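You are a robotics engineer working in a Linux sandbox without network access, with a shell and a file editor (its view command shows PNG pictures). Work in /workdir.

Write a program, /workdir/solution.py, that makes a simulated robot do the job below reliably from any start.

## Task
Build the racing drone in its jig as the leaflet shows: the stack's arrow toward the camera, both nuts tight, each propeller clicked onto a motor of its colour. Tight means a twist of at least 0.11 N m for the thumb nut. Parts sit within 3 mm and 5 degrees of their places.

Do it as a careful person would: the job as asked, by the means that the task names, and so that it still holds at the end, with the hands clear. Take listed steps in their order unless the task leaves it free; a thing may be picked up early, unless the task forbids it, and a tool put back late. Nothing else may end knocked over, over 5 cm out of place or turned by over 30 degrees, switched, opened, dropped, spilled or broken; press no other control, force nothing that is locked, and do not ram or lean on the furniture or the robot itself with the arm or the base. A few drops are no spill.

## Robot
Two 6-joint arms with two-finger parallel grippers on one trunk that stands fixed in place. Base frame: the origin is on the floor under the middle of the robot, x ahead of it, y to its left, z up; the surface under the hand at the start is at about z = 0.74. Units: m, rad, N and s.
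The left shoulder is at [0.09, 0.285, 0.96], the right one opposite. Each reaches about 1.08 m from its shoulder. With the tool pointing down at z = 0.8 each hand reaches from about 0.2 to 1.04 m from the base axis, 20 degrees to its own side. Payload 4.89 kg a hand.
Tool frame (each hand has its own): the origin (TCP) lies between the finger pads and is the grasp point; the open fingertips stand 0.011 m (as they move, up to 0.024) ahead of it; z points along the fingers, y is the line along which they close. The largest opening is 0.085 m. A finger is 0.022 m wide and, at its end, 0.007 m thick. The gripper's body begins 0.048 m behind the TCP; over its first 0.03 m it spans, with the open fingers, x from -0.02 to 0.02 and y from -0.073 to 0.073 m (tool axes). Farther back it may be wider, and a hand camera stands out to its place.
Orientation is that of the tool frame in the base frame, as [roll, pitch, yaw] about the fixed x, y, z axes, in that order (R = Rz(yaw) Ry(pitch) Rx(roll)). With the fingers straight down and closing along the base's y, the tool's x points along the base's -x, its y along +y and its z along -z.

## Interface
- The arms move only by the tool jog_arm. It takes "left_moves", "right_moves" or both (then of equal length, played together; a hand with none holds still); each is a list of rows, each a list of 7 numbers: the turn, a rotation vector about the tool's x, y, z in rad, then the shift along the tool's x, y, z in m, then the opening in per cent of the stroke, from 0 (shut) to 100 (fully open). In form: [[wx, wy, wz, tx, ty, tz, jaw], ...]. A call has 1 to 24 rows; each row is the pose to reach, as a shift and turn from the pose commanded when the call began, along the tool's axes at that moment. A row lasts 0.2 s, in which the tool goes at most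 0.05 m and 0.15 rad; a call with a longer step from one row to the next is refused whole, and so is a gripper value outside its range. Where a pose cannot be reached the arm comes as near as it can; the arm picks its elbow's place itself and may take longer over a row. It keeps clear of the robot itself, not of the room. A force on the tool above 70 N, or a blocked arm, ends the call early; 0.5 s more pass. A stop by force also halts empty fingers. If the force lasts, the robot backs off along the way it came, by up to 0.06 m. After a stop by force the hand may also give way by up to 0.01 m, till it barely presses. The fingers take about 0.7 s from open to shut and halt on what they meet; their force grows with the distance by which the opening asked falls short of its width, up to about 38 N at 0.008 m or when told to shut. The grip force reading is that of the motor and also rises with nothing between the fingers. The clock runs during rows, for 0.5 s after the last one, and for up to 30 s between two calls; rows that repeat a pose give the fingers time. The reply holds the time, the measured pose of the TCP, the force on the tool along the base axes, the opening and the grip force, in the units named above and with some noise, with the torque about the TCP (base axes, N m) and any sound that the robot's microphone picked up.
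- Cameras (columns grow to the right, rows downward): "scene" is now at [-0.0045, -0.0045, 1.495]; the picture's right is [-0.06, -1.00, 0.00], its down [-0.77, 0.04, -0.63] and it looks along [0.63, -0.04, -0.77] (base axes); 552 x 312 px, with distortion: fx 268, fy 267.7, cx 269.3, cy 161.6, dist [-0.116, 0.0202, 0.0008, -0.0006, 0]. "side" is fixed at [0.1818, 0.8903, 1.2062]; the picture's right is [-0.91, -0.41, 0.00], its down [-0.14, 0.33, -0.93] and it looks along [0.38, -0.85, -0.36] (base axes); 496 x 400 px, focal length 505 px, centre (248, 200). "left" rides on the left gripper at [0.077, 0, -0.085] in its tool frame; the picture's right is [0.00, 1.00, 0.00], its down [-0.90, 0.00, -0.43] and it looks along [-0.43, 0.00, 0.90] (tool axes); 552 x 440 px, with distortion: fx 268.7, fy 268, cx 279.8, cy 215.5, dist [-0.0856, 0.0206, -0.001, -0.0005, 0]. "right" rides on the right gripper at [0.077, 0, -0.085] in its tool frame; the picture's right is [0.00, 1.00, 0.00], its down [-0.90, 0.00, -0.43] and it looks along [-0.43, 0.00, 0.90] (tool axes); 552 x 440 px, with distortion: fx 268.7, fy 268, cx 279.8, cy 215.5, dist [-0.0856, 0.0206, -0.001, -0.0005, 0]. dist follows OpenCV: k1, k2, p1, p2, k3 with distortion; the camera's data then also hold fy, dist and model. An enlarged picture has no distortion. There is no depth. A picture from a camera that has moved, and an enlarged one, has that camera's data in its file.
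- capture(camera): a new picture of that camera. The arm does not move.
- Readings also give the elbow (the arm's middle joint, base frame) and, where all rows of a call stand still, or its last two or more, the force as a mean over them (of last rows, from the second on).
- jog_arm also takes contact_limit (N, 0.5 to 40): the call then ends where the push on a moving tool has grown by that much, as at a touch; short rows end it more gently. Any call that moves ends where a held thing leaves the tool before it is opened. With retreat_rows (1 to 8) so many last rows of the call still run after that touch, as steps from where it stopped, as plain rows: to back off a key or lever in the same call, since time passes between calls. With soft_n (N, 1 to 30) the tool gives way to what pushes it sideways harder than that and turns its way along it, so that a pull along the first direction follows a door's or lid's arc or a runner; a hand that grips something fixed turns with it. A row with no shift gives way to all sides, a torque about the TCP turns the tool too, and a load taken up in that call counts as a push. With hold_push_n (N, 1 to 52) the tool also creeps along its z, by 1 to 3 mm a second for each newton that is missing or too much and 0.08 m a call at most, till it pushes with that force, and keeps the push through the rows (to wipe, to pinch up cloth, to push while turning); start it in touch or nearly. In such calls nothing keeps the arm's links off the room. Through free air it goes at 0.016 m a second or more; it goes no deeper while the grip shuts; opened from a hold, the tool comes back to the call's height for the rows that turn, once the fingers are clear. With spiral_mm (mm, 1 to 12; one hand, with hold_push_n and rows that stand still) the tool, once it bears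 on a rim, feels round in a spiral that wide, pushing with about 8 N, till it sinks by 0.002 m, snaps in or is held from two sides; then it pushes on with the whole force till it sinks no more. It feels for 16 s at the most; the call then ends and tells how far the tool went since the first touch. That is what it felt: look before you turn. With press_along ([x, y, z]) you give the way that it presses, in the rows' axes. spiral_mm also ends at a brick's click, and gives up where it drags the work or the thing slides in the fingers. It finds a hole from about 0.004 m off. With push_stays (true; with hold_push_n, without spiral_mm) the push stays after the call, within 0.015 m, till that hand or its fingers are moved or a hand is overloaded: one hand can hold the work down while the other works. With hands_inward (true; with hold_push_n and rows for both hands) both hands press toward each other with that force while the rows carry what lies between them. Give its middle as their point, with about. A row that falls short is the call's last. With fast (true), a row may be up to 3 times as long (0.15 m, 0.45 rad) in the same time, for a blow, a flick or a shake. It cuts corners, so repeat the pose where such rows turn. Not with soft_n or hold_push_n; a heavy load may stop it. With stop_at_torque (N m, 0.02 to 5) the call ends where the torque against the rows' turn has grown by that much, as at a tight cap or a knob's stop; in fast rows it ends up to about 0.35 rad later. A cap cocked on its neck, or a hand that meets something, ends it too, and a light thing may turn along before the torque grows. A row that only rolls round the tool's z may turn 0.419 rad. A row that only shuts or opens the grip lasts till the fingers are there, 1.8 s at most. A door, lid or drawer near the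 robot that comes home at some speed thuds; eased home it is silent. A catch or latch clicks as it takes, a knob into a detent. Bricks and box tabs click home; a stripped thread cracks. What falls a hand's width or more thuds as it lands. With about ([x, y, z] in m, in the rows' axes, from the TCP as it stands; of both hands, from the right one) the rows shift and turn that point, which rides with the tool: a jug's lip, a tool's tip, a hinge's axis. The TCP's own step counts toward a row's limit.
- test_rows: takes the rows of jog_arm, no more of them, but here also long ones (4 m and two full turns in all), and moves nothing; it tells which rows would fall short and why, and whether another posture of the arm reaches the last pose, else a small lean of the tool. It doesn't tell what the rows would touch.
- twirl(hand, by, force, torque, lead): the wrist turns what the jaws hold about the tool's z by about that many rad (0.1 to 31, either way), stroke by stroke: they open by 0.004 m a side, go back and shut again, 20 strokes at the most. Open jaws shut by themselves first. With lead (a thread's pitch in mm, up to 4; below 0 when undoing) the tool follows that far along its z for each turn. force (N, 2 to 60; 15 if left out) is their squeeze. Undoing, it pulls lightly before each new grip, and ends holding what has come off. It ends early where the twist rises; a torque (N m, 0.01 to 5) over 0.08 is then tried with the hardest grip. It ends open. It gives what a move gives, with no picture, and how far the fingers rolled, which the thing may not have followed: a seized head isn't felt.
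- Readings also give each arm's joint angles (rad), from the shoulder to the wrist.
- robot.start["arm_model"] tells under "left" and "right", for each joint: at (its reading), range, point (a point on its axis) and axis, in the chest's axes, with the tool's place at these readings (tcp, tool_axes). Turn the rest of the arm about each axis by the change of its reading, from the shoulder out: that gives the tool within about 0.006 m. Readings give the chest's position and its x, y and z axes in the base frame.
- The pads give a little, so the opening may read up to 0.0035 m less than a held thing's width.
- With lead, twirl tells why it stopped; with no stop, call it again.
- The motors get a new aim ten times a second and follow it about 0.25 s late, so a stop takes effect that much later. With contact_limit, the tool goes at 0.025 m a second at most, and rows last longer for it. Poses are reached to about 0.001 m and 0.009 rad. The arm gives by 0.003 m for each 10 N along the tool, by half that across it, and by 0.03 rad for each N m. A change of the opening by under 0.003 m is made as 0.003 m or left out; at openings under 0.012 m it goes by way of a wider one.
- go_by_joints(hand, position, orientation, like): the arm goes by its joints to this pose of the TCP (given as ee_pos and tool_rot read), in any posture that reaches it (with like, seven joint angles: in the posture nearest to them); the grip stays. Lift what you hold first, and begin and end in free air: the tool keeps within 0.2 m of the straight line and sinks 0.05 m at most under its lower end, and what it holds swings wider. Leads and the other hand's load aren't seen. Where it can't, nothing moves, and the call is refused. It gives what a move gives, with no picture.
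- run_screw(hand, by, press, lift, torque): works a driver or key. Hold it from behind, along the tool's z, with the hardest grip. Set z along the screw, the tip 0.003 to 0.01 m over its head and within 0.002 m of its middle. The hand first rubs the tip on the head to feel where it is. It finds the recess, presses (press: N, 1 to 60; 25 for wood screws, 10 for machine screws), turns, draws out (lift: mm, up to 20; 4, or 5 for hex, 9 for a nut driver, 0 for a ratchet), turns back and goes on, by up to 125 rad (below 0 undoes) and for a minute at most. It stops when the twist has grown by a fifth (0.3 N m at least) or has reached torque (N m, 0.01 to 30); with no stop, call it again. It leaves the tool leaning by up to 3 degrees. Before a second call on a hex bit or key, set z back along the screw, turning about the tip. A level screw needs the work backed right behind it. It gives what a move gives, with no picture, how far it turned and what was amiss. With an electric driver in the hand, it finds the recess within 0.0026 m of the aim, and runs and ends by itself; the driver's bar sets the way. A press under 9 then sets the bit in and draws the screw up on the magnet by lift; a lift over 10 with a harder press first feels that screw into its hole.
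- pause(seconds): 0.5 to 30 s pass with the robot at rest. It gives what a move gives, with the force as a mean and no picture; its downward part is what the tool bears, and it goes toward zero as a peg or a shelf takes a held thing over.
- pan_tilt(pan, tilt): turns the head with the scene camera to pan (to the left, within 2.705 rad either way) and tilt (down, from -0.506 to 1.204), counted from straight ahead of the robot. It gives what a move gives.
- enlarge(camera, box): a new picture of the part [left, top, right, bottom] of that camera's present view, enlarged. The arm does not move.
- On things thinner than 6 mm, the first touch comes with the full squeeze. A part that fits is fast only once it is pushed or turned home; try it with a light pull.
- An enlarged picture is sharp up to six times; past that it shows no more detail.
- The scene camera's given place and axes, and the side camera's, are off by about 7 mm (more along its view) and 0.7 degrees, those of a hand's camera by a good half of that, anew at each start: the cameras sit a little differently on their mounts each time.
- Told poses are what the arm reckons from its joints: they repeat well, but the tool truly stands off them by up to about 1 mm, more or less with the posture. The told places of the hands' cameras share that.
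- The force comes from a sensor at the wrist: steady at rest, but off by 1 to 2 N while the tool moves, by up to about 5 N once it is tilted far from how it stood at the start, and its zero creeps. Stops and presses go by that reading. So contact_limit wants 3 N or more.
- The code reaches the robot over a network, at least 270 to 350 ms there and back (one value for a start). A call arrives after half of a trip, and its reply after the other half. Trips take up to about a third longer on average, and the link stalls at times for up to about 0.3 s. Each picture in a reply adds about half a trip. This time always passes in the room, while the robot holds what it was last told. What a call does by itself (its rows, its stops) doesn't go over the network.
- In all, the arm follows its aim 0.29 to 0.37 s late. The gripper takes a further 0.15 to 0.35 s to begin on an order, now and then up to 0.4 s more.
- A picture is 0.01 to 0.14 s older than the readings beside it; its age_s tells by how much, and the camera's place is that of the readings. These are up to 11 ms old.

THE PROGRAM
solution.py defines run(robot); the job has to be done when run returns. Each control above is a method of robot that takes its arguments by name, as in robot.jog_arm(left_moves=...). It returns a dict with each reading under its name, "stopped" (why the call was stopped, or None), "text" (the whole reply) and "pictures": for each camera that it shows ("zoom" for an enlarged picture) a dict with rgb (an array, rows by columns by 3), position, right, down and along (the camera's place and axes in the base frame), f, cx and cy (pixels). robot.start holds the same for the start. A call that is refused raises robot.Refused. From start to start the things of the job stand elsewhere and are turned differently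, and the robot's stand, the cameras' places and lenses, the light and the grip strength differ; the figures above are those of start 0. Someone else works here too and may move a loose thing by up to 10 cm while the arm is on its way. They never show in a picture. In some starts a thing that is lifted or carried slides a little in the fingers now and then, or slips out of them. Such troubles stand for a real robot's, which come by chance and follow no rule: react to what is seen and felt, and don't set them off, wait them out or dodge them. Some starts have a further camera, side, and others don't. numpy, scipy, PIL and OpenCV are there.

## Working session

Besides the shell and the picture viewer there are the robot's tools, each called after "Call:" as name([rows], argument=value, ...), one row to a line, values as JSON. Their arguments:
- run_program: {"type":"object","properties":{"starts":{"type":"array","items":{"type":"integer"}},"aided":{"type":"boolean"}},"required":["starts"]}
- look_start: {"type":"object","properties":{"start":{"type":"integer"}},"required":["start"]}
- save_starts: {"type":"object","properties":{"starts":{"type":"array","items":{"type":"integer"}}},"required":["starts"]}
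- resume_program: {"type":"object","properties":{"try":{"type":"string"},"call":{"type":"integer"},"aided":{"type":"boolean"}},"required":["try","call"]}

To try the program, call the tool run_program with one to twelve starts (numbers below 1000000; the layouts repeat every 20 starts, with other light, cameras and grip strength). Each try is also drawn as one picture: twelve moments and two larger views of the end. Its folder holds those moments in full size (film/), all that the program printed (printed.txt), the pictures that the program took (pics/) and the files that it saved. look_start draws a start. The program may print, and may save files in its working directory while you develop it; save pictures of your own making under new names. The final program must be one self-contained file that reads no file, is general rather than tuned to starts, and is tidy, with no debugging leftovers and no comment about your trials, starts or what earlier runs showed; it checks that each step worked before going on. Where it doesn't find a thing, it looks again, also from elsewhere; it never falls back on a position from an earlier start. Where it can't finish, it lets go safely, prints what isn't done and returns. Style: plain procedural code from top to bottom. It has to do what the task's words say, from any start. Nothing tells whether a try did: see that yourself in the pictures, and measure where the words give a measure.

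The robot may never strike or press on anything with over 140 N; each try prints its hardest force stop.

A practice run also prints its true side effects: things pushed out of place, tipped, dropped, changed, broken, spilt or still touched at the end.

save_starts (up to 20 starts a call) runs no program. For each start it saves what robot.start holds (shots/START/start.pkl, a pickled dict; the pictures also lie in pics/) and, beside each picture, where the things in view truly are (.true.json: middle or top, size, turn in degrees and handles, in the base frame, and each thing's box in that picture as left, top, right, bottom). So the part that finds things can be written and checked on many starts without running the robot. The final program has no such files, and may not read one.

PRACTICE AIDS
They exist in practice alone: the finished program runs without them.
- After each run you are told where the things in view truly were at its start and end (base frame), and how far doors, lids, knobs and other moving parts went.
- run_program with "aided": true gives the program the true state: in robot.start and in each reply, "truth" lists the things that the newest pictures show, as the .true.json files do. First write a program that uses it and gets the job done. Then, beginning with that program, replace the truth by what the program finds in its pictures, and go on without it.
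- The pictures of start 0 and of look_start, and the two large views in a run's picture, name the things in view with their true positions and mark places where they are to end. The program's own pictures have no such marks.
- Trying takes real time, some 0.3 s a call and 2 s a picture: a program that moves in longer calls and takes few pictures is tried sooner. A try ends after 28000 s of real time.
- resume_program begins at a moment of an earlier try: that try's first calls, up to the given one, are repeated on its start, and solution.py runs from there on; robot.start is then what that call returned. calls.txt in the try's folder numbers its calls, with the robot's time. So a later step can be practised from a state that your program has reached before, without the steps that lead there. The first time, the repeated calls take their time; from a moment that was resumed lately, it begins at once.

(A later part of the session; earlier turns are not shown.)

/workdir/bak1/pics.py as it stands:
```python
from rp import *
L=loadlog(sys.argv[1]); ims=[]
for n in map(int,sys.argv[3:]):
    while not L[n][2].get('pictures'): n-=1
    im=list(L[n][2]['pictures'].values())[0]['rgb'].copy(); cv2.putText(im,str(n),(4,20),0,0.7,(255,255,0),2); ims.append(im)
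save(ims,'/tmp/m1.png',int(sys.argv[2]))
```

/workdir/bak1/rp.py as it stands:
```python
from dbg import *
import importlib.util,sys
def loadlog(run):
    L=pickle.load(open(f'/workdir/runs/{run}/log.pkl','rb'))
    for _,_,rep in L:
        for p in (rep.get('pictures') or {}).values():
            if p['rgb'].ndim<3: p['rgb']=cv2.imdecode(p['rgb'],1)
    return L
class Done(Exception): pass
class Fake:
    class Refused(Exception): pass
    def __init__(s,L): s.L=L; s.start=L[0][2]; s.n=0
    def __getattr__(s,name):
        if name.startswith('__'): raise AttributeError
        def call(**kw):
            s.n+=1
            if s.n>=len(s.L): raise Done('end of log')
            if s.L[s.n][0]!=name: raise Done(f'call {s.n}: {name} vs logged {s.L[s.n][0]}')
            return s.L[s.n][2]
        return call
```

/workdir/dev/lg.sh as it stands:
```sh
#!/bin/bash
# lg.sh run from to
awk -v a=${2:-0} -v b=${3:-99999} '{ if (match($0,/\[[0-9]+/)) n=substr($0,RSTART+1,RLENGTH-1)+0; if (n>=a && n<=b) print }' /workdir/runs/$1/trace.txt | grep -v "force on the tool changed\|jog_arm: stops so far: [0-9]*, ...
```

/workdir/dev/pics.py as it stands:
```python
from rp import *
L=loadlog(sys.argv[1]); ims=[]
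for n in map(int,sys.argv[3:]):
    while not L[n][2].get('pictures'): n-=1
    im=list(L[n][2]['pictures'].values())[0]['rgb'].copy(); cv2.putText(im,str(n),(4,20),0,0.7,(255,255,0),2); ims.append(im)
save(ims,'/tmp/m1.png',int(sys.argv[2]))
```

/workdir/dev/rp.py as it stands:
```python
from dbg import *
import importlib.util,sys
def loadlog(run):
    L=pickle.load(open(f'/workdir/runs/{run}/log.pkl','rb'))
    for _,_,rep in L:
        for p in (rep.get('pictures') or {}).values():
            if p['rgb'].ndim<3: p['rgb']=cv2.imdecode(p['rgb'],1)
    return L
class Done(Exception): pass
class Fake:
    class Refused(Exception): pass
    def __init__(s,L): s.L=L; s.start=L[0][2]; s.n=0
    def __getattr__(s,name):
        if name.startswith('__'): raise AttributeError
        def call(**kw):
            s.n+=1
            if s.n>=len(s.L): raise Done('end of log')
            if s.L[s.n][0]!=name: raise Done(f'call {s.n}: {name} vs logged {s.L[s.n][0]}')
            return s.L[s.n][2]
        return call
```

Call:
run_program(starts=[1,2,3,4,5,7,8,12,13,15])

```text
start 1: the program ran to its end; ended at 1560 s after 1341 calls; force stops 0; side effects: none; picture: runs/013_start1/film.png
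truly, at the start (base frame, m): red motor arm middle [0.369, 0.288, 0.756], turned -101.0 degrees; blue motor arm middle [0.622, 0.461, 0.756], turned -97.0 degrees; red motor arm middle [0.62, 0.345, 0.756], turned -177.0 degrees; blue motor arm middle [0.544, 0.228, 0.756], turned 111.0 degrees; mid plate middle [0.553, -0.171, 0.766], turned 3.0 degrees; top plate middle [0.633, -0.264, 0.754], turned 175.0 degrees; flight stack middle [0.493, 0.369, 0.746], turned 62.0 degrees; flight camera middle [0.396, 0.176, 0.751], turned 134.0 degrees; red racing propeller middle [0.299, -0.222, 0.761], turned 108.0 degrees; blue racing propeller middle [0.385, -0.201, 0.761], turned 101.0 degrees; red racing propeller middle [0.342, -0.211, 0.761], turned 106.0 degrees; blue racing propeller middle [0.427, -0.191, 0.761], turned 104.0 degrees; thumb nut middle [0.286, -0.022, 0.746], turned -80.0 degrees; thumb nut middle [0.293, 0.304, 0.746], turned -103.0 degrees; racing drone leaflet middle [0.744, 0.058, 0.873], turned -90.0 degrees; plate rest middle [0.586, -0.26, 0.746], turned -95.0 degrees
truly, at the end (base frame, m): red motor arm middle [0.531, -0.039, 0.772], turned -45.0 degrees; blue motor arm middle [0.422, -0.038, 0.772], turned -137.0 degrees; red motor arm middle [0.422, 0.068, 0.772], turned 136.0 degrees; blue motor arm middle [0.531, 0.069, 0.772], turned 45.0 degrees; mid plate middle [0.474, 0.015, 0.776], turned -90.0 degrees; top plate middle [0.477, 0.014, 0.793], turned 90.0 degrees; flight stack middle [0.477, 0.014, 0.77], turned -90.0 degrees; flight camera middle [0.412, 0.015, 0.775], turned -90.0 degrees; red racing propeller middle [0.299, -0.222, 0.761], turned 108.0 degrees; blue racing propeller middle [0.385, -0.201, 0.761], turned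 101.0 degrees; red racing propeller middle [0.342, -0.211, 0.761], turned 106.0 degrees; blue racing propeller middle [0.427, -0.191, 0.761], turned 104.0 degrees; thumb nut middle [0.437, 0.015, 0.798], turned -129.0 degrees; thumb nut middle [0.293, 0.304, 0.746], turned -103.0 degrees; bottom plate middle [0.471, 0.015, 0.777], turned -90.0 degrees
Not finished: the nut could not be picked up. Still to fit: nut, red propeller, red propeller, blue propeller, blue propeller.
real 3393 cpu 177 sim 1559.9 calls 1341

start 2: the program ran to its end; ended at 1112 s after 416 calls; force stops 0; side effects: none; picture: runs/013_start2/film.png
truly, at the start (base frame, m): red motor arm middle [0.651, 0.123, 0.756], turned -159.0 degrees; blue motor arm middle [0.449, 0.192, 0.756], turned -66.0 degrees; red motor arm middle [0.602, 0.026, 0.756], turned -155.0 degrees; blue motor arm middle [0.745, 0.252, 0.756], turned -90.0 degrees; mid plate middle [0.615, -0.248, 0.766], turned -119.0 degrees; top plate middle [0.713, -0.399, 0.754], turned 174.0 degrees; flight stack middle [0.644, 0.239, 0.746], turned -40.0 degrees; flight camera middle [0.57, 0.278, 0.751], turned -28.0 degrees; red racing propeller middle [0.408, -0.373, 0.761], turned 75.0 degrees; blue racing propeller middle [0.49, -0.403, 0.761], turned 68.0 degrees; red racing propeller middle [0.449, -0.388, 0.761], turned 73.0 degrees; blue racing propeller middle [0.532, -0.417, 0.761], turned 71.0 degrees; thumb nut middle [0.594, -0.302, 0.746], turned 13.0 degrees; thumb nut middle [0.728, -0.085, 0.746], turned -107.0 degrees; plate rest middle [0.667, -0.394, 0.746], turned -96.0 degrees; propeller stand middle [0.47, -0.395, 0.751], turned -109.0 degrees
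truly, at the end (base frame, m): red motor arm middle [0.522, -0.082, 0.771], turned 136.0 degrees; blue motor arm middle [0.523, -0.189, 0.771], turned -135.0 degrees; red motor arm middle [0.631, -0.189, 0.771], turned -45.0 degrees; blue motor arm middle [0.631, -0.081, 0.771], turned 46.0 degrees; mid plate middle [0.574, -0.135, 0.775], turned -90.0 degrees; top plate middle [0.577, -0.135, 0.792], turned -90.0 degrees; flight stack middle [0.577, -0.135, 0.77], turned -90.0 degrees; flight camera middle [0.513, -0.136, 0.775], turned -89.0 degrees; red racing propeller middle [0.668, -0.225, 0.785], turned -45.0 degrees; blue racing propeller middle [0.667, -0.044, 0.785], turned 46.0 degrees; red racing propeller middle [0.485, -0.046, 0.785], turned -44.0 degrees; blue racing propeller middle [0.487, -0.225, 0.785], turned 45.0 degrees; thumb nut middle [0.537, -0.135, 0.798], turned -33.0 degrees; thumb nut middle [0.617, -0.135, 0.798], turned -159.0 degrees; propeller stand middle [0.47, -0.396, 0.751], turned -109.0 degrees; plate rest middle [0.667, -0.394, 0.746], turned -96.0 degrees
real 3049 cpu 132 sim 1112.2 calls 416

start 3: the program ran to its end; ended at 1055 s after 396 calls; force stops 0; side effects: none; picture: runs/013_start3/film.png
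truly, at the start (base frame, m): red motor arm middle [0.777, 0.315, 0.756], turned -130.0 degrees; blue motor arm middle [0.379, 0.153, 0.756], turned 96.0 degrees; red motor arm middle [0.636, 0.16, 0.756], turned 74.0 degrees; blue motor arm middle [0.506, 0.119, 0.756], turned -10.0 degrees; mid plate middle [0.671, -0.358, 0.766], turned 171.0 degrees; top plate middle [0.754, -0.375, 0.754], turned 171.0 degrees; flight stack middle [0.718, 0.073, 0.746], turned -72.0 degrees; flight camera middle [0.547, 0.32, 0.751], turned -39.0 degrees; red racing propeller middle [0.437, -0.345, 0.761], turned 95.0 degrees; blue racing propeller middle [0.525, -0.343, 0.761], turned 88.0 degrees; red racing propeller middle [0.481, -0.344, 0.761], turned 93.0 degrees; blue racing propeller middle [0.569, -0.342, 0.761], turned 91.0 degrees; thumb nut middle [0.406, -0.444, 0.746], turned -48.0 degrees; thumb nut middle [0.505, -0.436, 0.746], turned 139.0 degrees; propeller stand middle [0.503, -0.343, 0.751], turned -89.0 degrees; racing drone leaflet middle [0.862, -0.009, 0.873], turned -89.0 degrees
truly, at the end (base frame, m): red motor arm middle [0.523, -0.031, 0.771], turned 136.0 degrees; blue motor arm middle [0.631, -0.03, 0.771], turned 45.0 degrees; red motor arm middle [0.632, -0.138, 0.771], turned -44.0 degrees; blue motor arm middle [0.524, -0.139, 0.771], turned -135.0 degrees; mid plate middle [0.574, -0.085, 0.775], turned -90.0 degrees; top plate middle [0.577, -0.085, 0.792], turned 90.0 degrees; flight stack middle [0.577, -0.085, 0.77], turned -90.0 degrees; flight camera middle [0.513, -0.085, 0.775], turned -90.0 degrees; red racing propeller middle [0.485, 0.004, 0.785], turned 136.0 degrees; blue racing propeller middle [0.487, -0.175, 0.785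], turned -135.0 degrees; red racing propeller middle [0.67, -0.173, 0.785], turned 136.0 degrees; blue racing propeller middle [0.668, 0.006, 0.785], turned -135.0 degrees; thumb nut middle [0.537, -0.085, 0.798], turned -53.0 degrees; thumb nut middle [0.617, -0.084, 0.798], turned 150.0 degrees; shirt tub middle [0.532, -0.865, 0.782], turned -180.0 degrees; propeller stand middle [0.504, -0.343, 0.751], turned -89.0 degrees
real 2755 cpu 105 sim 1055.1 calls 396

start 4: the program ran to its end; ended at 1111 s after 424 calls; force stops 0; side effects: none; picture: runs/013_start4/film.png
truly, at the start (base frame, m): red motor arm middle [0.465, 0.213, 0.756], turned -101.0 degrees; blue motor arm middle [0.538, 0.381, 0.756], turned -104.0 degrees; red motor arm middle [0.599, 0.176, 0.756], turned -38.0 degrees; blue motor arm middle [0.745, 0.354, 0.756], turned -179.0 degrees; mid plate middle [0.631, -0.292, 0.766], turned 151.0 degrees; top plate middle [0.704, -0.335, 0.754], turned 151.0 degrees; flight stack middle [0.406, 0.374, 0.746], turned 13.0 degrees; flight camera middle [0.346, 0.091, 0.751], turned -179.0 degrees; red racing propeller middle [0.366, -0.256, 0.761], turned 76.0 degrees; blue racing propeller middle [0.45, -0.283, 0.761], turned 69.0 degrees; red racing propeller middle [0.408, -0.269, 0.761], turned 74.0 degrees; blue racing propeller middle [0.491, -0.297, 0.761], turned 72.0 degrees; thumb nut middle [0.335, -0.027, 0.746], turned -55.0 degrees; thumb nut middle [0.528, -0.364, 0.746], turned 144.0 degrees; bottom plate middle [0.522, -0.035, 0.776], turned -90.0 degrees; propeller stand middle [0.429, -0.276, 0.751], turned -108.0 degrees
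truly, at the end (base frame, m): red motor arm middle [0.473, 0.018, 0.771], turned 136.0 degrees; blue motor arm middle [0.474, -0.089, 0.771], turned -135.0 degrees; red motor arm middle [0.582, -0.088, 0.771], turned -44.0 degrees; blue motor arm middle [0.582, 0.019, 0.771], turned 45.0 degrees; mid plate middle [0.524, -0.035, 0.775], turned -90.0 degrees; top plate middle [0.528, -0.035, 0.792], turned 90.0 degrees; flight stack middle [0.528, -0.036, 0.77], turned -90.0 degrees; flight camera middle [0.463, -0.036, 0.775], turned -90.0 degrees; red racing propeller middle [0.435, 0.054, 0.785], turned -44.0 degrees; blue racing propeller middle [0.618, 0.056, 0.785], turned 45.0 degrees; red racing propeller middle [0.619, -0.124, 0.785], turned -44.0 degrees; blue racing propeller middle [0.437, -0.126, 0.785], turned 48.0 degrees; thumb nut middle [0.567, -0.035, 0.798], turned -106.0 degrees; thumb nut middle [0.487, -0.035, 0.798], turned 99.0 degrees; shirt tub middle [0.482, -0.815, 0.782], turned -180.0 degrees; propeller stand middle [0.429, -0.277, 0.751], turned -108.0 degrees
real 3049 cpu 143 sim 1110.7 calls 424

start 5: the program ran to its end; ended at 1213 s after 456 calls; force stops 0; side effects: none; picture: runs/013_start5/film.png
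truly, at the start (base frame, m): red motor arm middle [0.544, 0.3, 0.756], turned 162.0 degrees; blue motor arm middle [0.392, 0.153, 0.756], turned 90.0 degrees; red motor arm middle [0.351, 0.316, 0.756], turned -167.0 degrees; blue motor arm middle [0.447, 0.161, 0.756], turned 96.0 degrees; mid plate middle [0.579, -0.368, 0.766], turned -180.0 degrees; top plate middle [0.664, -0.371, 0.754], turned -180.0 degrees; flight stack middle [0.321, 0.164, 0.746], turned -90.0 degrees; flight camera middle [0.551, 0.15, 0.751], turned -93.0 degrees; red racing propeller middle [0.347, -0.412, 0.761], turned 109.0 degrees; blue racing propeller middle [0.432, -0.39, 0.761], turned 102.0 degrees; red racing propeller middle [0.39, -0.401, 0.761], turned 107.0 degrees; blue racing propeller middle [0.475, -0.379, 0.761], turned 105.0 degrees; thumb nut middle [0.471, 0.059, 0.746], turned -59.0 degrees; thumb nut middle [0.569, -0.263, 0.746], turned 85.0 degrees; racing drone leaflet middle [0.712, -0.04, 0.873], turned -91.0 degrees; bottom plate middle [0.472, -0.085, 0.776], turned -90.0 degrees
truly, at the end (base frame, m): red motor arm middle [0.532, -0.138, 0.771], turned -45.0 degrees; blue motor arm middle [0.424, -0.14, 0.771], turned -134.0 degrees; red motor arm middle [0.423, -0.031, 0.771], turned 136.0 degrees; blue motor arm middle [0.532, -0.031, 0.771], turned 45.0 degrees; mid plate middle [0.475, -0.085, 0.775], turned -90.0 degrees; top plate middle [0.478, -0.085, 0.792], turned 90.0 degrees; flight stack middle [0.478, -0.086, 0.77], turned -90.0 degrees; flight camera middle [0.414, -0.086, 0.775], turned -90.0 degrees; red racing propeller middle [0.568, -0.174, 0.785], turned 137.0 degrees; blue racing propeller middle [0.569, 0.005, 0.785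], turned -125.0 degrees; red racing propeller middle [0.386, 0.005, 0.785], turned 136.0 degrees; blue racing propeller middle [0.389, -0.177, 0.785], turned -134.0 degrees; thumb nut middle [0.517, -0.085, 0.798], turned -47.0 degrees; thumb nut middle [0.437, -0.085, 0.798], turned 100.0 degrees; propeller stand middle [0.411, -0.395, 0.751], turned -75.0 degrees; shirt tub middle [0.432, -0.865, 0.782], turned -180.0 degrees
real 2994 cpu 210 sim 1212.9 calls 456

start 7: the program ran to its end; ended at 1046 s after 404 calls; force stops 0; side effects: none; picture: runs/013_start7/film.png
truly, at the start (base frame, m): red motor arm middle [0.651, 0.314, 0.756], turned -17.0 degrees; blue motor arm middle [0.359, 0.331, 0.756], turned 171.0 degrees; red motor arm middle [0.501, 0.188, 0.756], turned 70.0 degrees; blue motor arm middle [0.323, 0.215, 0.756], turned -105.0 degrees; mid plate middle [0.594, -0.348, 0.766], turned -2.0 degrees; top plate middle [0.702, -0.309, 0.754], turned 175.0 degrees; flight stack middle [0.594, 0.229, 0.746], turned -90.0 degrees; flight camera middle [0.407, 0.248, 0.751], turned 89.0 degrees; red racing propeller middle [0.329, -0.295, 0.761], turned 87.0 degrees; blue racing propeller middle [0.416, -0.306, 0.761], turned 80.0 degrees; red racing propeller middle [0.372, -0.3, 0.761], turned 85.0 degrees; blue racing propeller middle [0.46, -0.311, 0.761], turned 83.0 degrees; thumb nut middle [0.309, -0.073, 0.746], turned 46.0 degrees; thumb nut middle [0.306, -0.111, 0.746], turned 4.0 degrees; bottom plate middle [0.472, -0.035, 0.776], turned -90.0 degrees; propeller stand middle [0.394, -0.303, 0.751], turned -97.0 degrees
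truly, at the end (base frame, m): red motor arm middle [0.532, -0.088, 0.771], turned -44.0 degrees; blue motor arm middle [0.532, 0.019, 0.771], turned 45.0 degrees; red motor arm middle [0.423, 0.019, 0.771], turned 135.0 degrees; blue motor arm middle [0.423, -0.089, 0.771], turned -135.0 degrees; mid plate middle [0.474, -0.035, 0.775], turned -90.0 degrees; top plate middle [0.478, -0.035, 0.792], turned 90.0 degrees; flight stack middle [0.477, -0.035, 0.77], turned -90.0 degrees; flight camera middle [0.413, -0.036, 0.775], turned -90.0 degrees; red racing propeller middle [0.569, -0.124, 0.785], turned -44.0 degrees; blue racing propeller middle [0.568, 0.055, 0.785], turned 45.0 degrees; red racing propeller middle [0.386, 0.055, 0.785], turned -44.0 degrees; blue racing propeller middle [0.387, -0.126, 0.785], turned 45.0 degrees; thumb nut middle [0.517, -0.035, 0.798], turned 18.0 degrees; thumb nut middle [0.437, -0.035, 0.798], turned -111.0 degrees; shirt tub middle [0.432, -0.815, 0.782], turned -180.0 degrees; propeller stand middle [0.394, -0.303, 0.751], turned -97.0 degrees
real 2799 cpu 100 sim 1045.4 calls 404

start 8: the program ran to its end; ended at 1142 s after 408 calls; force stops 0; side effects: none; picture: runs/013_start8/film.png
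truly, at the start (base frame, m): red motor arm middle [0.391, 0.072, 0.756], turned 49.0 degrees; blue motor arm middle [0.49, 0.327, 0.756], turned -42.0 degrees; red motor arm middle [0.581, 0.136, 0.756], turned 83.0 degrees; blue motor arm middle [0.509, 0.148, 0.756], turned 94.0 degrees; mid plate middle [0.663, -0.087, 0.763], turned -8.0 degrees; top plate middle [0.675, -0.355, 0.754], turned 178.0 degrees; flight stack middle [0.661, 0.32, 0.746], turned 130.0 degrees; flight camera middle [0.673, 0.064, 0.751], turned 12.0 degrees; red racing propeller middle [0.362, -0.307, 0.761], turned 79.0 degrees; blue racing propeller middle [0.447, -0.329, 0.761], turned 72.0 degrees; red racing propeller middle [0.404, -0.318, 0.761], turned 77.0 degrees; blue racing propeller middle [0.489, -0.34, 0.761], turned 75.0 degrees; thumb nut middle [0.35, -0.192, 0.746], turned -38.0 degrees; thumb nut middle [0.437, -0.457, 0.746], turned -142.0 degrees; plate rest middle [0.628, -0.353, 0.746], turned -92.0 degrees; propeller stand middle [0.425, -0.323, 0.751], turned -105.0 degrees
truly, at the end (base frame, m): red motor arm middle [0.582, -0.138, 0.771], turned -44.0 degrees; blue motor arm middle [0.473, -0.139, 0.771], turned -135.0 degrees; red motor arm middle [0.473, -0.032, 0.771], turned 136.0 degrees; blue motor arm middle [0.582, -0.031, 0.771], turned 45.0 degrees; mid plate middle [0.524, -0.085, 0.775], turned -90.0 degrees; top plate middle [0.527, -0.085, 0.792], turned -90.0 degrees; flight stack middle [0.527, -0.086, 0.77], turned -90.0 degrees; flight camera middle [0.463, -0.085, 0.775], turned -90.0 degrees; red racing propeller middle [0.62, -0.174, 0.785], turned -44.0 degrees; blue racing propeller middle [0.618, 0.005, 0.785], turned 45.0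 degrees; red racing propeller middle [0.436, 0.004, 0.785], turned -44.0 degrees; blue racing propeller middle [0.437, -0.175, 0.785], turned 45.0 degrees; thumb nut middle [0.567, -0.085, 0.798], turned -77.0 degrees; thumb nut middle [0.487, -0.085, 0.798], turned -126.0 degrees; shirt tub middle [0.482, -0.865, 0.782], turned -180.0 degrees; propeller stand middle [0.427, -0.323, 0.751], turned -105.0 degrees
real 3026 cpu 141 sim 1141.8 calls 408

start 12: the program ran to its end; ended at 873 s after 435 calls; force stops 0; side effects: none; picture: runs/013_start12/film.png
truly, at the start (base frame, m): red motor arm middle [0.344, 0.063, 0.756], turned 80.0 degrees; blue motor arm middle [0.357, 0.257, 0.756], turned -64.0 degrees; red motor arm middle [0.53, 0.126, 0.756], turned 87.0 degrees; blue motor arm middle [0.644, 0.253, 0.756], turned -158.0 degrees; mid plate middle [0.524, -0.323, 0.763], turned -173.0 degrees; top plate middle [0.636, -0.358, 0.754], turned -160.0 degrees; flight stack middle [0.611, 0.131, 0.746], turned -49.0 degrees; flight camera middle [0.615, 0.062, 0.751], turned -119.0 degrees; red racing propeller middle [0.315, -0.354, 0.761], turned 125.0 degrees; blue racing propeller middle [0.39, -0.308, 0.761], turned 118.0 degrees; red racing propeller middle [0.352, -0.331, 0.761], turned 123.0 degrees; blue racing propeller middle [0.428, -0.285, 0.761], turned 121.0 degrees; thumb nut middle [0.413, 0.12, 0.746], turned 171.0 degrees; thumb nut middle [0.349, 0.159, 0.746], turned -134.0 degrees; racing drone leaflet middle [0.77, -0.058, 0.873], turned -90.0 degrees; plate rest middle [0.592, -0.374, 0.746], turned -70.0 degrees
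truly, at the end (base frame, m): red motor arm middle [0.423, -0.031, 0.771], turned 135.0 degrees; blue motor arm middle [0.423, -0.139, 0.771], turned -136.0 degrees; red motor arm middle [0.532, -0.139, 0.771], turned -44.0 degrees; blue motor arm middle [0.532, -0.031, 0.771], turned 45.0 degrees; mid plate middle [0.474, -0.085, 0.775], turned -90.0 degrees; top plate middle [0.54, -0.137, 0.763], turned -80.0 degrees; flight stack middle [0.477, -0.085, 0.77], turned -90.0 degrees; flight camera middle [0.413, -0.086, 0.775], turned -90.0 degrees; red racing propeller middle [0.315, -0.354, 0.761], turned 125.0 degrees; blue racing propeller middle [0.39, -0.308, 0.761], turned 118.0 degrees; red racing propeller middle [0.352, -0.331, 0.761], turned 123.0 degrees; blue racing propeller middle [0.428, -0.285, 0.761], turned 121.0 degrees; thumb nut middle [0.413, 0.12, 0.746], turned 171.0 degrees; thumb nut middle [0.349, 0.159, 0.746], turned -134.0 degrees; shirt tub middle [0.432, -0.865, 0.782], turned -180.0 degrees; plate rest middle [0.592, -0.374, 0.746], turned -70.0 degrees
Not finished: the top plate could not be picked up. Still to fit: top plate, nut, nut, red propeller, red propeller, blue propeller, blue propeller.
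real 1763 cpu 210 sim 872.4 calls 435

start 13: the program ran to its end; ended at 1166 s after 477 calls; force stops 0; side effects: none; picture: runs/013_start13/film.png
truly, at the start (base frame, m): red motor arm middle [0.268, 0.09, 0.756], turned 98.0 degrees; blue motor arm middle [0.334, 0.228, 0.756], turned 22.0 degrees; red motor arm middle [0.445, 0.081, 0.756], turned -92.0 degrees; blue motor arm middle [0.355, 0.093, 0.756], turned 107.0 degrees; mid plate middle [0.264, -0.16, 0.761], turned -150.0 degrees; top plate middle [0.594, -0.413, 0.754], turned -160.0 degrees; flight stack middle [0.505, 0.071, 0.746], turned -27.0 degrees; flight camera middle [0.585, 0.159, 0.751], turned -40.0 degrees; red racing propeller middle [0.282, -0.418, 0.761], turned 72.0 degrees; blue racing propeller middle [0.363, -0.451, 0.761], turned 65.0 degrees; red racing propeller middle [0.322, -0.434, 0.761], turned 70.0 degrees; blue racing propeller middle [0.404, -0.467, 0.761], turned 68.0 degrees; thumb nut middle [0.482, -0.296, 0.746], turned -48.0 degrees; thumb nut middle [0.236, -0.297, 0.746], turned 143.0 degrees; plate rest middle [0.55, -0.429, 0.746], turned -70.0 degrees; propeller stand middle [0.343, -0.442, 0.751], turned -112.0 degrees
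truly, at the end (base frame, m): red motor arm middle [0.372, -0.082, 0.771], turned 136.0 degrees; blue motor arm middle [0.373, -0.188, 0.771], turned -136.0 degrees; red motor arm middle [0.481, -0.188, 0.771], turned -45.0 degrees; blue motor arm middle [0.48, -0.08, 0.771], turned 46.0 degrees; mid plate middle [0.424, -0.135, 0.775], turned -90.0 degrees; top plate middle [0.427, -0.135, 0.792], turned -90.0 degrees; flight stack middle [0.427, -0.135, 0.77], turned -90.0 degrees; flight camera middle [0.363, -0.135, 0.775], turned -90.0 degrees; red racing propeller middle [0.518, -0.225, 0.785], turned 130.0 degrees; blue racing propeller middle [0.336, -0.224, 0.785], turned -137.0 degrees; red racing propeller middle [0.335, -0.046, 0.785], turned 136.0 degrees; blue racing propeller middle [0.516, -0.042, 0.785], turned -134.0 degrees; thumb nut middle [0.387, -0.135, 0.798], turned -23.0 degrees; thumb nut middle [0.467, -0.135, 0.798], turned 178.0 degrees; propeller stand middle [0.343, -0.442, 0.751], turned -112.0 degrees; plate rest middle [0.55, -0.429, 0.746], turned -70.0 degrees
real 3029 cpu 120 sim 1165.9 calls 477

start 15: the program ran to its end; ended at 1044 s after 403 calls; force stops 0; side effects: none; picture: runs/013_start15/film.png
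truly, at the start (base frame, m): red motor arm middle [0.385, 0.271, 0.756], turned 1.0 degrees; blue motor arm middle [0.649, 0.205, 0.756], turned 103.0 degrees; red motor arm middle [0.741, 0.375, 0.756], turned -172.0 degrees; blue motor arm middle [0.398, 0.195, 0.756], turned 25.0 degrees; mid plate middle [0.748, -0.278, 0.754], turned -171.0 degrees; top plate middle [0.664, -0.276, 0.754], turned -171.0 degrees; flight stack middle [0.616, 0.342, 0.746], turned -179.0 degrees; flight camera middle [0.577, 0.192, 0.751], turned -118.0 degrees; red racing propeller middle [0.372, -0.118, 0.761], turned 61.0 degrees; blue racing propeller middle [0.445, -0.166, 0.761], turned 54.0 degrees; red racing propeller middle [0.408, -0.142, 0.761], turned 59.0 degrees; blue racing propeller middle [0.482, -0.19, 0.761], turned 57.0 degrees; thumb nut middle [0.548, 0.256, 0.746], turned 42.0 degrees; thumb nut middle [0.526, 0.2, 0.746], turned 28.0 degrees; bottom plate middle [0.522, 0.015, 0.776], turned -90.0 degrees; racing drone leaflet middle [0.813, 0.049, 0.873], turned -91.0 degrees
truly, at the end (base frame, m): red motor arm middle [0.582, -0.039, 0.771], turned -45.0 degrees; blue motor arm middle [0.581, 0.069, 0.771], turned 45.0 degrees; red motor arm middle [0.473, 0.068, 0.771], turned 136.0 degrees; blue motor arm middle [0.474, -0.04, 0.771], turned -134.0 degrees; mid plate middle [0.524, 0.014, 0.775], turned -90.0 degrees; top plate middle [0.528, 0.014, 0.792], turned -90.0 degrees; flight stack middle [0.527, 0.014, 0.77], turned -90.0 degrees; flight camera middle [0.463, 0.014, 0.775], turned -90.0 degrees; red racing propeller middle [0.436, 0.104, 0.785], turned -44.0 degrees; blue racing propeller middle [0.618, 0.106, 0.785], turned 46.0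 degrees; red racing propeller middle [0.618, -0.075, 0.785], turned -45.0 degrees; blue racing propeller middle [0.438, -0.077, 0.785], turned 46.0 degrees; thumb nut middle [0.487, 0.015, 0.798], turned -67.0 degrees; thumb nut middle [0.567, 0.015, 0.798], turned 10.0 degrees; shirt tub middle [0.482, -0.765, 0.782], turned -180.0 degrees; plate rest middle [0.617, -0.283, 0.746], turned -81.0 degrees
real 2804 cpu 107 sim 1043.8 calls 403
```

```bash
cd /workdir/dev; grep -n "done:\|SLIP\|GONE" ../runs/013_start1/trace.txt | cut -c1-150; n=$(grep "done: nut" ../runs/013_start1/trace.txt | head -1 | sed 's/\[\([0-9]*\).*/\1/'); ./lg.sh 013_start1 $n $((n+75)) 260 | awk 'NR<8 || NR%4==0' | head -40
```

```text
29:[46 111s] done: blue arm
49:[89 192s] done: red arm
65:[116 238s] done: blue arm
80:[142 281s] done: red arm
95:[176 354s] done: mid plate
108:[200 401s] done: stack
122:[224 441s] done: camera
139:[248 485s] done: top plate
162:[275 696s] done: nut
[275 696s] anchor top plate 0.88 [-0.7 0.2 -9.5 0.8 0.6 -0. ]
[275 696s] anchor bottom plate 0.88 [ 0. -0. -9.5 0.6 0.3 -0. ]
[275 696s] seated? nut 0.7 [[-0.5, -0.2, 0.2]] [-0.023 0.011 0. ]
[275 696s] done: nut
[277 703s] SHORT left [0.2929 0.3008 0.7692] 4 row 4 (row 4: the arm would meet the robot's body; short by 0.035 m and 0.0 rad; no clear posture reaches the last pose 
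[278 703s] SHORT left [0.2929 0.3008 0.7692] 4 row 4 (row 4: the arm would meet the robot's body; short by 0.035 m and 0.0 rad; no clear posture reaches the last pose 
[279 703s] SHORT left [0.2929 0.3008 0.7692] 4 row 4 (row 4: the arm would meet the robot's body; short by 0.035 m and 0.0 rad; no clear posture reaches the last pose 
[280 703s] SHORT left [0.2929 0.3008 0.7692] 4 row 4 (row 4: the arm would meet the robot's body; short by 0.035 m and 0.0 rad; no clear posture reaches the last pose 
[284 703s] SHORT left [0.2929 0.3008 0.7692] 5 row 5 (row 5: the arm would meet the robot's body; short by 0.035 m and 0.0 rad; no clear posture reaches the last pose 
[288 703s] SHORT left [0.2929 0.3008 0.7692] 9 row 9 (row 9: the arm would meet the robot's body; short by 0.035 m and 0.0 rad; no clear posture reaches the last pose 
[292 720s] RESYNC [-3.6 7. -5.6 -5.7 0.3 -1.5] [-0.3 -0.2 -0.1]
[296 720s] SHORT left [0.2934 0.3039 0.7692] 4 row 4 (row 4: the arm would meet the robot's body; short by 0.038 m and 0.0 rad; no clear posture reaches the last pose 
[300 720s] SHORT left [0.2934 0.3039 0.7692] 4 row 4 (row 4: the arm would meet the robot's body; short by 0.038 m and 0.0 rad; no clear posture reaches the last pose 
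[304 720s] SHORT left [0.2934 0.3039 0.7692] 8 row 8 (row 8: the arm would meet the robot's body; short by 0.038 m and 0.0 rad; no clear posture reaches the last pose 
[307 732s] RESYNC [-0. -1. 0. -0.2 -0.3 14.9] [-0.1 -0.8 -0.3]
[313 738s] RESYNC [ -3.6 2. -1.6 -115.4 298.7 -165.2] [-0.1 -0.5 -0.5]
[317 744s] RESYNC [ 6.6 -6.3 -353.6 151.8 878.8 171.8] [ 0. -1. -0.3]
[321 747s] RESYNC [ 6.6 -6.3 -353.6 151.8 878.8 171.8] [ 0. -0.8 -0.1]
[325 750s] RESYNC [ 6.6 -6.3 -353.6 151.8 878.8 171.8] [-0.1 -0.8 -0.3]
[329 753s] RESYNC [ 6.6 -6.3 -353.6 151.8 878.8 171.8] [ 0.1 -0.8 -0.1]
[333 756s] RESYNC [ 6.6 -6.3 -353.6 151.8 878.8 171.8] [ 0.1 -1. -0.1]
[337 759s] RESYNC [ 6.6 -6.3 -353.6 151.8 878.8 171.8] [ 0.1 -0.8 0. ]
[341 762s] RESYNC [ 6.6 -6.3 -353.6 151.8 878.8 171.8] [ 0.1 -0.9 -0.3]
[345 765s] RESYNC [ 6.6 -6.3 -353.6 151.8 878.8 171.8] [-0.2 -0.9 -0.3]
[349 768s] RESYNC [ 6.6 -6.3 -353.6 151.8 878.8 171.8] [ 0. -0.8 -0.4]
```

```bash
cd /workdir/dev; n=$(grep "done: camera" ../runs/013_start12/trace.txt | head -1 | sed 's/\[\([0-9]*\).*/\1/'); ./lg.sh 013_start12 $n $((n+130)) 200 | head -70
```

```text
[194 391s] anchor mid plate 0.85 [ 0.4 -2.8 0.6 0.2 -0.2 -0. ]
[194 391s] seated? camera 0.93 [[0.1, 0.0, -0.0], [0.1, 0.0, 0.1]] [-0.002 -0.01 -0.001]
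[194 391s] done: camera
[198 401s] track top plate 0.84 0.89 [ 0.0006 0.0007 -1.2217 0.6362 -0.3582 0.752 ]
[199 401s] take top plate right cost 0.2 gap 0.005 [ 0. -0. 0. -0. 0. 0.019] [ 0.6362 -0.3583 0.7709]
[203 409s] in hand [0.83, 0.8, 0.84] 0.83 [ 0.8 5.7 1.4 -0.6 -0.5 -0. ] open 0.0441
[205] jog_arm: stopped in row 11 (right hand): the held thing left the tool
[205 416s] SLIPPED top plate [ 0.5378 -0.1353 0.8355] 0.0152
[213 425s] locate top plate [0.84, 0.84, 0.84, 0.84] [-0.0634 0.0836 0.1635 0.5397 -0.1362 0.7605]
[216 436s] track top plate 0.9 0.98 [-0.0636 0.084 0.1624 0.5398 -0.1361 0.7605]
[217 436s] take top plate right cost 11.8 gap 0.002 [ 0. -0. 0. -0. 0. 0.022] [ 0.5415 -0.1346 0.7827]
[219 441s] touched 5.8 [ 0.7 -0.4 2. ]
[226 449s] locate top plate [0.84, 0.84, 0.84, 0.84] [-0.0657 0.0847 0.1636 0.5397 -0.1362 0.7605]
[229 460s] track top plate 0.9 0.98 [-0.0658 0.0849 0.1627 0.5397 -0.1362 0.7605]
[230 460s] take top plate right cost 11.7 gap 0.002 [ 0. -0. 0. -0. 0. 0.022] [ 0.5415 -0.1345 0.7827]
[232 465s] touched 5.6 [-0.4 -0.4 2.4]
[239 474s] locate top plate [0.84, 0.84, 0.84, 0.84] [-0.0604 0.0825 0.1633 0.5397 -0.1365 0.7602]
[243 485s] track top plate 0.9 0.98 [-0.0605 0.0827 0.1619 0.5398 -0.1363 0.7602]
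[245 485s] take top plate right cost 11.2 gap 0.0035 [ 0. -0. 0. -0.01 0. 0.019] [ 0.5315 -0.1366 0.7799]
[247 490s] touched 6.6 [-0.1 -0.5 1.8]
[254 499s] locate top plate [0.82, 0.82, 0.82, 0.82] [-0.1227 -0.0919 -2.9751 0.5397 -0.136 0.7609]
[258 510s] track top plate 0.91 0.98 [-0.1241 -0.0921 -2.9762 0.5397 -0.1363 0.7609]
[260 510s] take top plate right cost 11.4 gap 0.0035 [ 0. -0. 3.142 0.01 -0. 0.019] [ 0.5313 -0.1366 0.7806]
[262 516s] touched 6.4 [ 0.1 -0.1 2. ]
[269 525s] locate top plate [0.83, 0.83, 0.83, 0.83] [-0.0561 0.0828 0.1619 0.5396 -0.1363 0.7604]
[274 537s] track top plate 0.91 0.98 [-0.0563 0.0834 0.1612 0.5397 -0.1362 0.7604]
[277 537s] take top plate right cost 12.0 gap 0.005 [ 0. -0. 0. -0. 0. 0.019] [ 0.5412 -0.135 0.7792]
[279 543s] touched 17.0 [ 0.2 -1.2 -0.7]
[286 552s] locate top plate [0.38, 0.47, 0.52, 0.54] [ 0.0124 -0.2098 1.1562 0.5059 -0.1118 0.7492]
[290 563s] locate top plate [0.51, 0.58, 0.59, 0.59] [-0.0697 -0.2199 0.1668 0.5397 -0.1371 0.7439]
[294 577s] locate top plate [0.82, 0.82, 0.82, 0.82] [-0.0655 0.0787 0.1707 0.5401 -0.1362 0.7607]
[299 590s] track top plate 0.9 0.95 [-0.0658 0.0796 0.1672 0.54 -0.1364 0.7607]
[302 590s] take top plate right cost 11.6 gap 0.005 [ 0. -0. 0. -0. 0. 0.019] [ 0.5414 -0.1351 0.7795]
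[304 596s] touched 6.1 [-0.9 -0.4 1.8]
[311 605s] locate top plate [0.85, 0.85, 0.85, 0.85] [-0.1266 -0.0971 -2.9637 0.5406 -0.1364 0.7603]
[318 624s] track top plate 0.83 0.94 [-0.1254 -0.0976 -2.9699 0.5403 -0.1357 0.7604]
[323 630s] take top plate left cost 13.4 gap 0.002 [ 0. -0. 3.142 0. -0. 0.022] [ 0.5421 -0.1341 0.7826]
```

View /workdir/runs/013_start12/film.png

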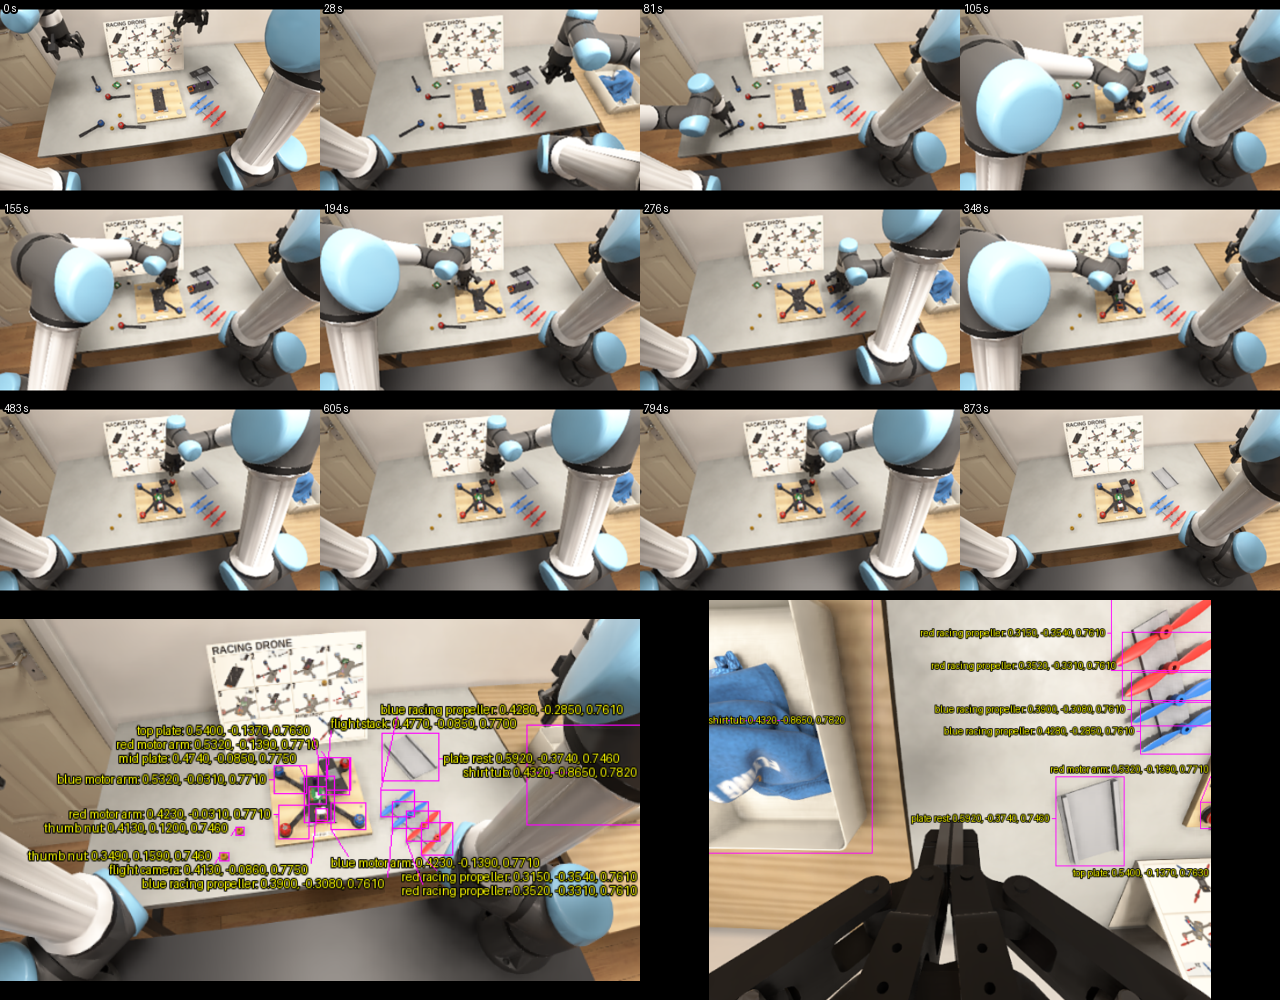

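```bash
cd /workdir/dev; python3 pics.py 013_start12 2 211 216 ; ./lg.sh 013_start12 323 999 200 | grep -v "locate\|track" | head -20; ./lg.sh 013_start1 276 320 330 | grep -v "row 4 (row 4\|: the arm would meet the robot's body; short by 0.03" | head -30
```

```text
[323 630s] take top plate left cost 13.4 gap 0.002 [ 0. -0. 3.142 0. -0. 0.022] [ 0.5421 -0.1341 0.7826]
[325 639s] touched 5.1 [-0.3 -0.9 1.3]
[345 678s] take top plate left cost 13.4 gap 0.002 [ 0. -0. 3.142 0. -0. 0.022] [ 0.5421 -0.1343 0.7829]
[347 686s] touched 5.0 [-0.2 -0.3 2.4]
[407 810s] take top plate left cost 13.1 gap 0.002 [ 0. -0. 3.142 0.01 -0. 0.019] [ 0.5321 -0.136 0.7802]
[409 819s] touched 6.9 [0. 0.8 2.6]
[431 857s] take top plate left cost 12.8 gap 0.002 [ 0. -0. 0. -0.01 0. 0.019] [ 0.532 -0.1362 0.7801]
[433 866s] touched 7.4 [-0.4 0.5 2.2]
[434 868s] Not finished: the top plate could not be picked up. Still to fit: top plate, nut, nut, red propeller, red propeller, blue propeller, blue propeller.
[289 703s] SHORT right [0.2929 0.3008 0.7692] 8 row 7 (row 7: the arm would meet the other arm; short by 0.021 m and 0.0 rad; another posture of the arm reaches the las
[290 713s] RESYNC [-0.6 -4. 4.6 2.7 -6.5 0.1] [ 0.2 -0.5 0. ]
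[291 713s] track nut 0.99 0.98 [ 0. -0. 1.4114 0.2934 0.3039 0.74 ]
[292 720s] RESYNC [-3.6 7. -5.6 -5.7 0.3 -1.5] [-0.3 -0.2 -0.1]
[305 720s] SHORT right [0.2934 0.3039 0.7692] 8 row 7 (row 7: the arm would meet the other arm; short by 0.021 m and 0.0 rad; another posture of the arm reaches the las
[305 720s] take nut right cost 5.2 gap 0.005 [-0. -0. -0. -0. 0. 0.029] [0.2934 0.3039 0.7692]
[306 730s] RESYNC [ 7.6 -4. 10.6 4.6 -24.8 -28.5] [-0.1 -0.9 -0.1]
[307 732s] RESYNC [-0. -1. 0. -0.2 -0.3 14.9] [-0.1 -0.8 -0.3]
[308 733s] RESYNC [ 6.6 -6.3 -353.6 151.8 878.9 171.8] [-0.2 -0.9 -0.1]
[309 734s] RESYNC [ -3.6 2. -1.6 -134.2 291.4 -19.2] [-0.1 -0.3 -0.3]
[311 736s] RESYNC [ -3.2 2.6 -350.7 -14.7 272.2 -165.2] [-0.1 -0.3 -0.5]
[313 738s] RESYNC [ -3.6 2. -1.6 -115.4 298.7 -165.2] [-0.1 -0.5 -0.5]
[314 738s] locate nut [0.89, 0.89, 0.89, 0.89] [ 1.5949 -0.4516 -0.1944 0.2981 0.3152 0.752 ]
[315 742s] RESYNC [ 6.6 -6.3 -353.6 151.8 878.8 171.8] [ 0. -0.8 -0.2]
[316 742s] SHORT left [0.2887 0.3011 0.7719] 5 row 1, 2, 3, 4, 5 (row 1: the arm would meet the other arm; short by 0.039 m and 0.122 rad; no clear posture reaches the
[317 744s] RESYNC [ 6.6 -6.3 -353.6 151.8 878.8 171.8] [ 0. -1. -0.3]
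[318 744s] SHORT left [0.2887 0.3011 0.7719] 6 row 1, 2, 3, 4, 5, 6 (row 1: the arm would meet the other arm; short by 0.081 m and 0.401 rad; no clear posture reaches 
[319 746s] RESYNC [ 6.6 -6.3 -353.6 151.8 878.8 171.8] [-0.1 -0.5 -0.1]
[320 746s] SHORT left [0.2874 0.2981 0.7714] 5 row 1, 2, 3, 4, 5 (row 1: the arm would meet the other arm; short by 0.075 m and 0.244 rad; no clear posture reaches the
```

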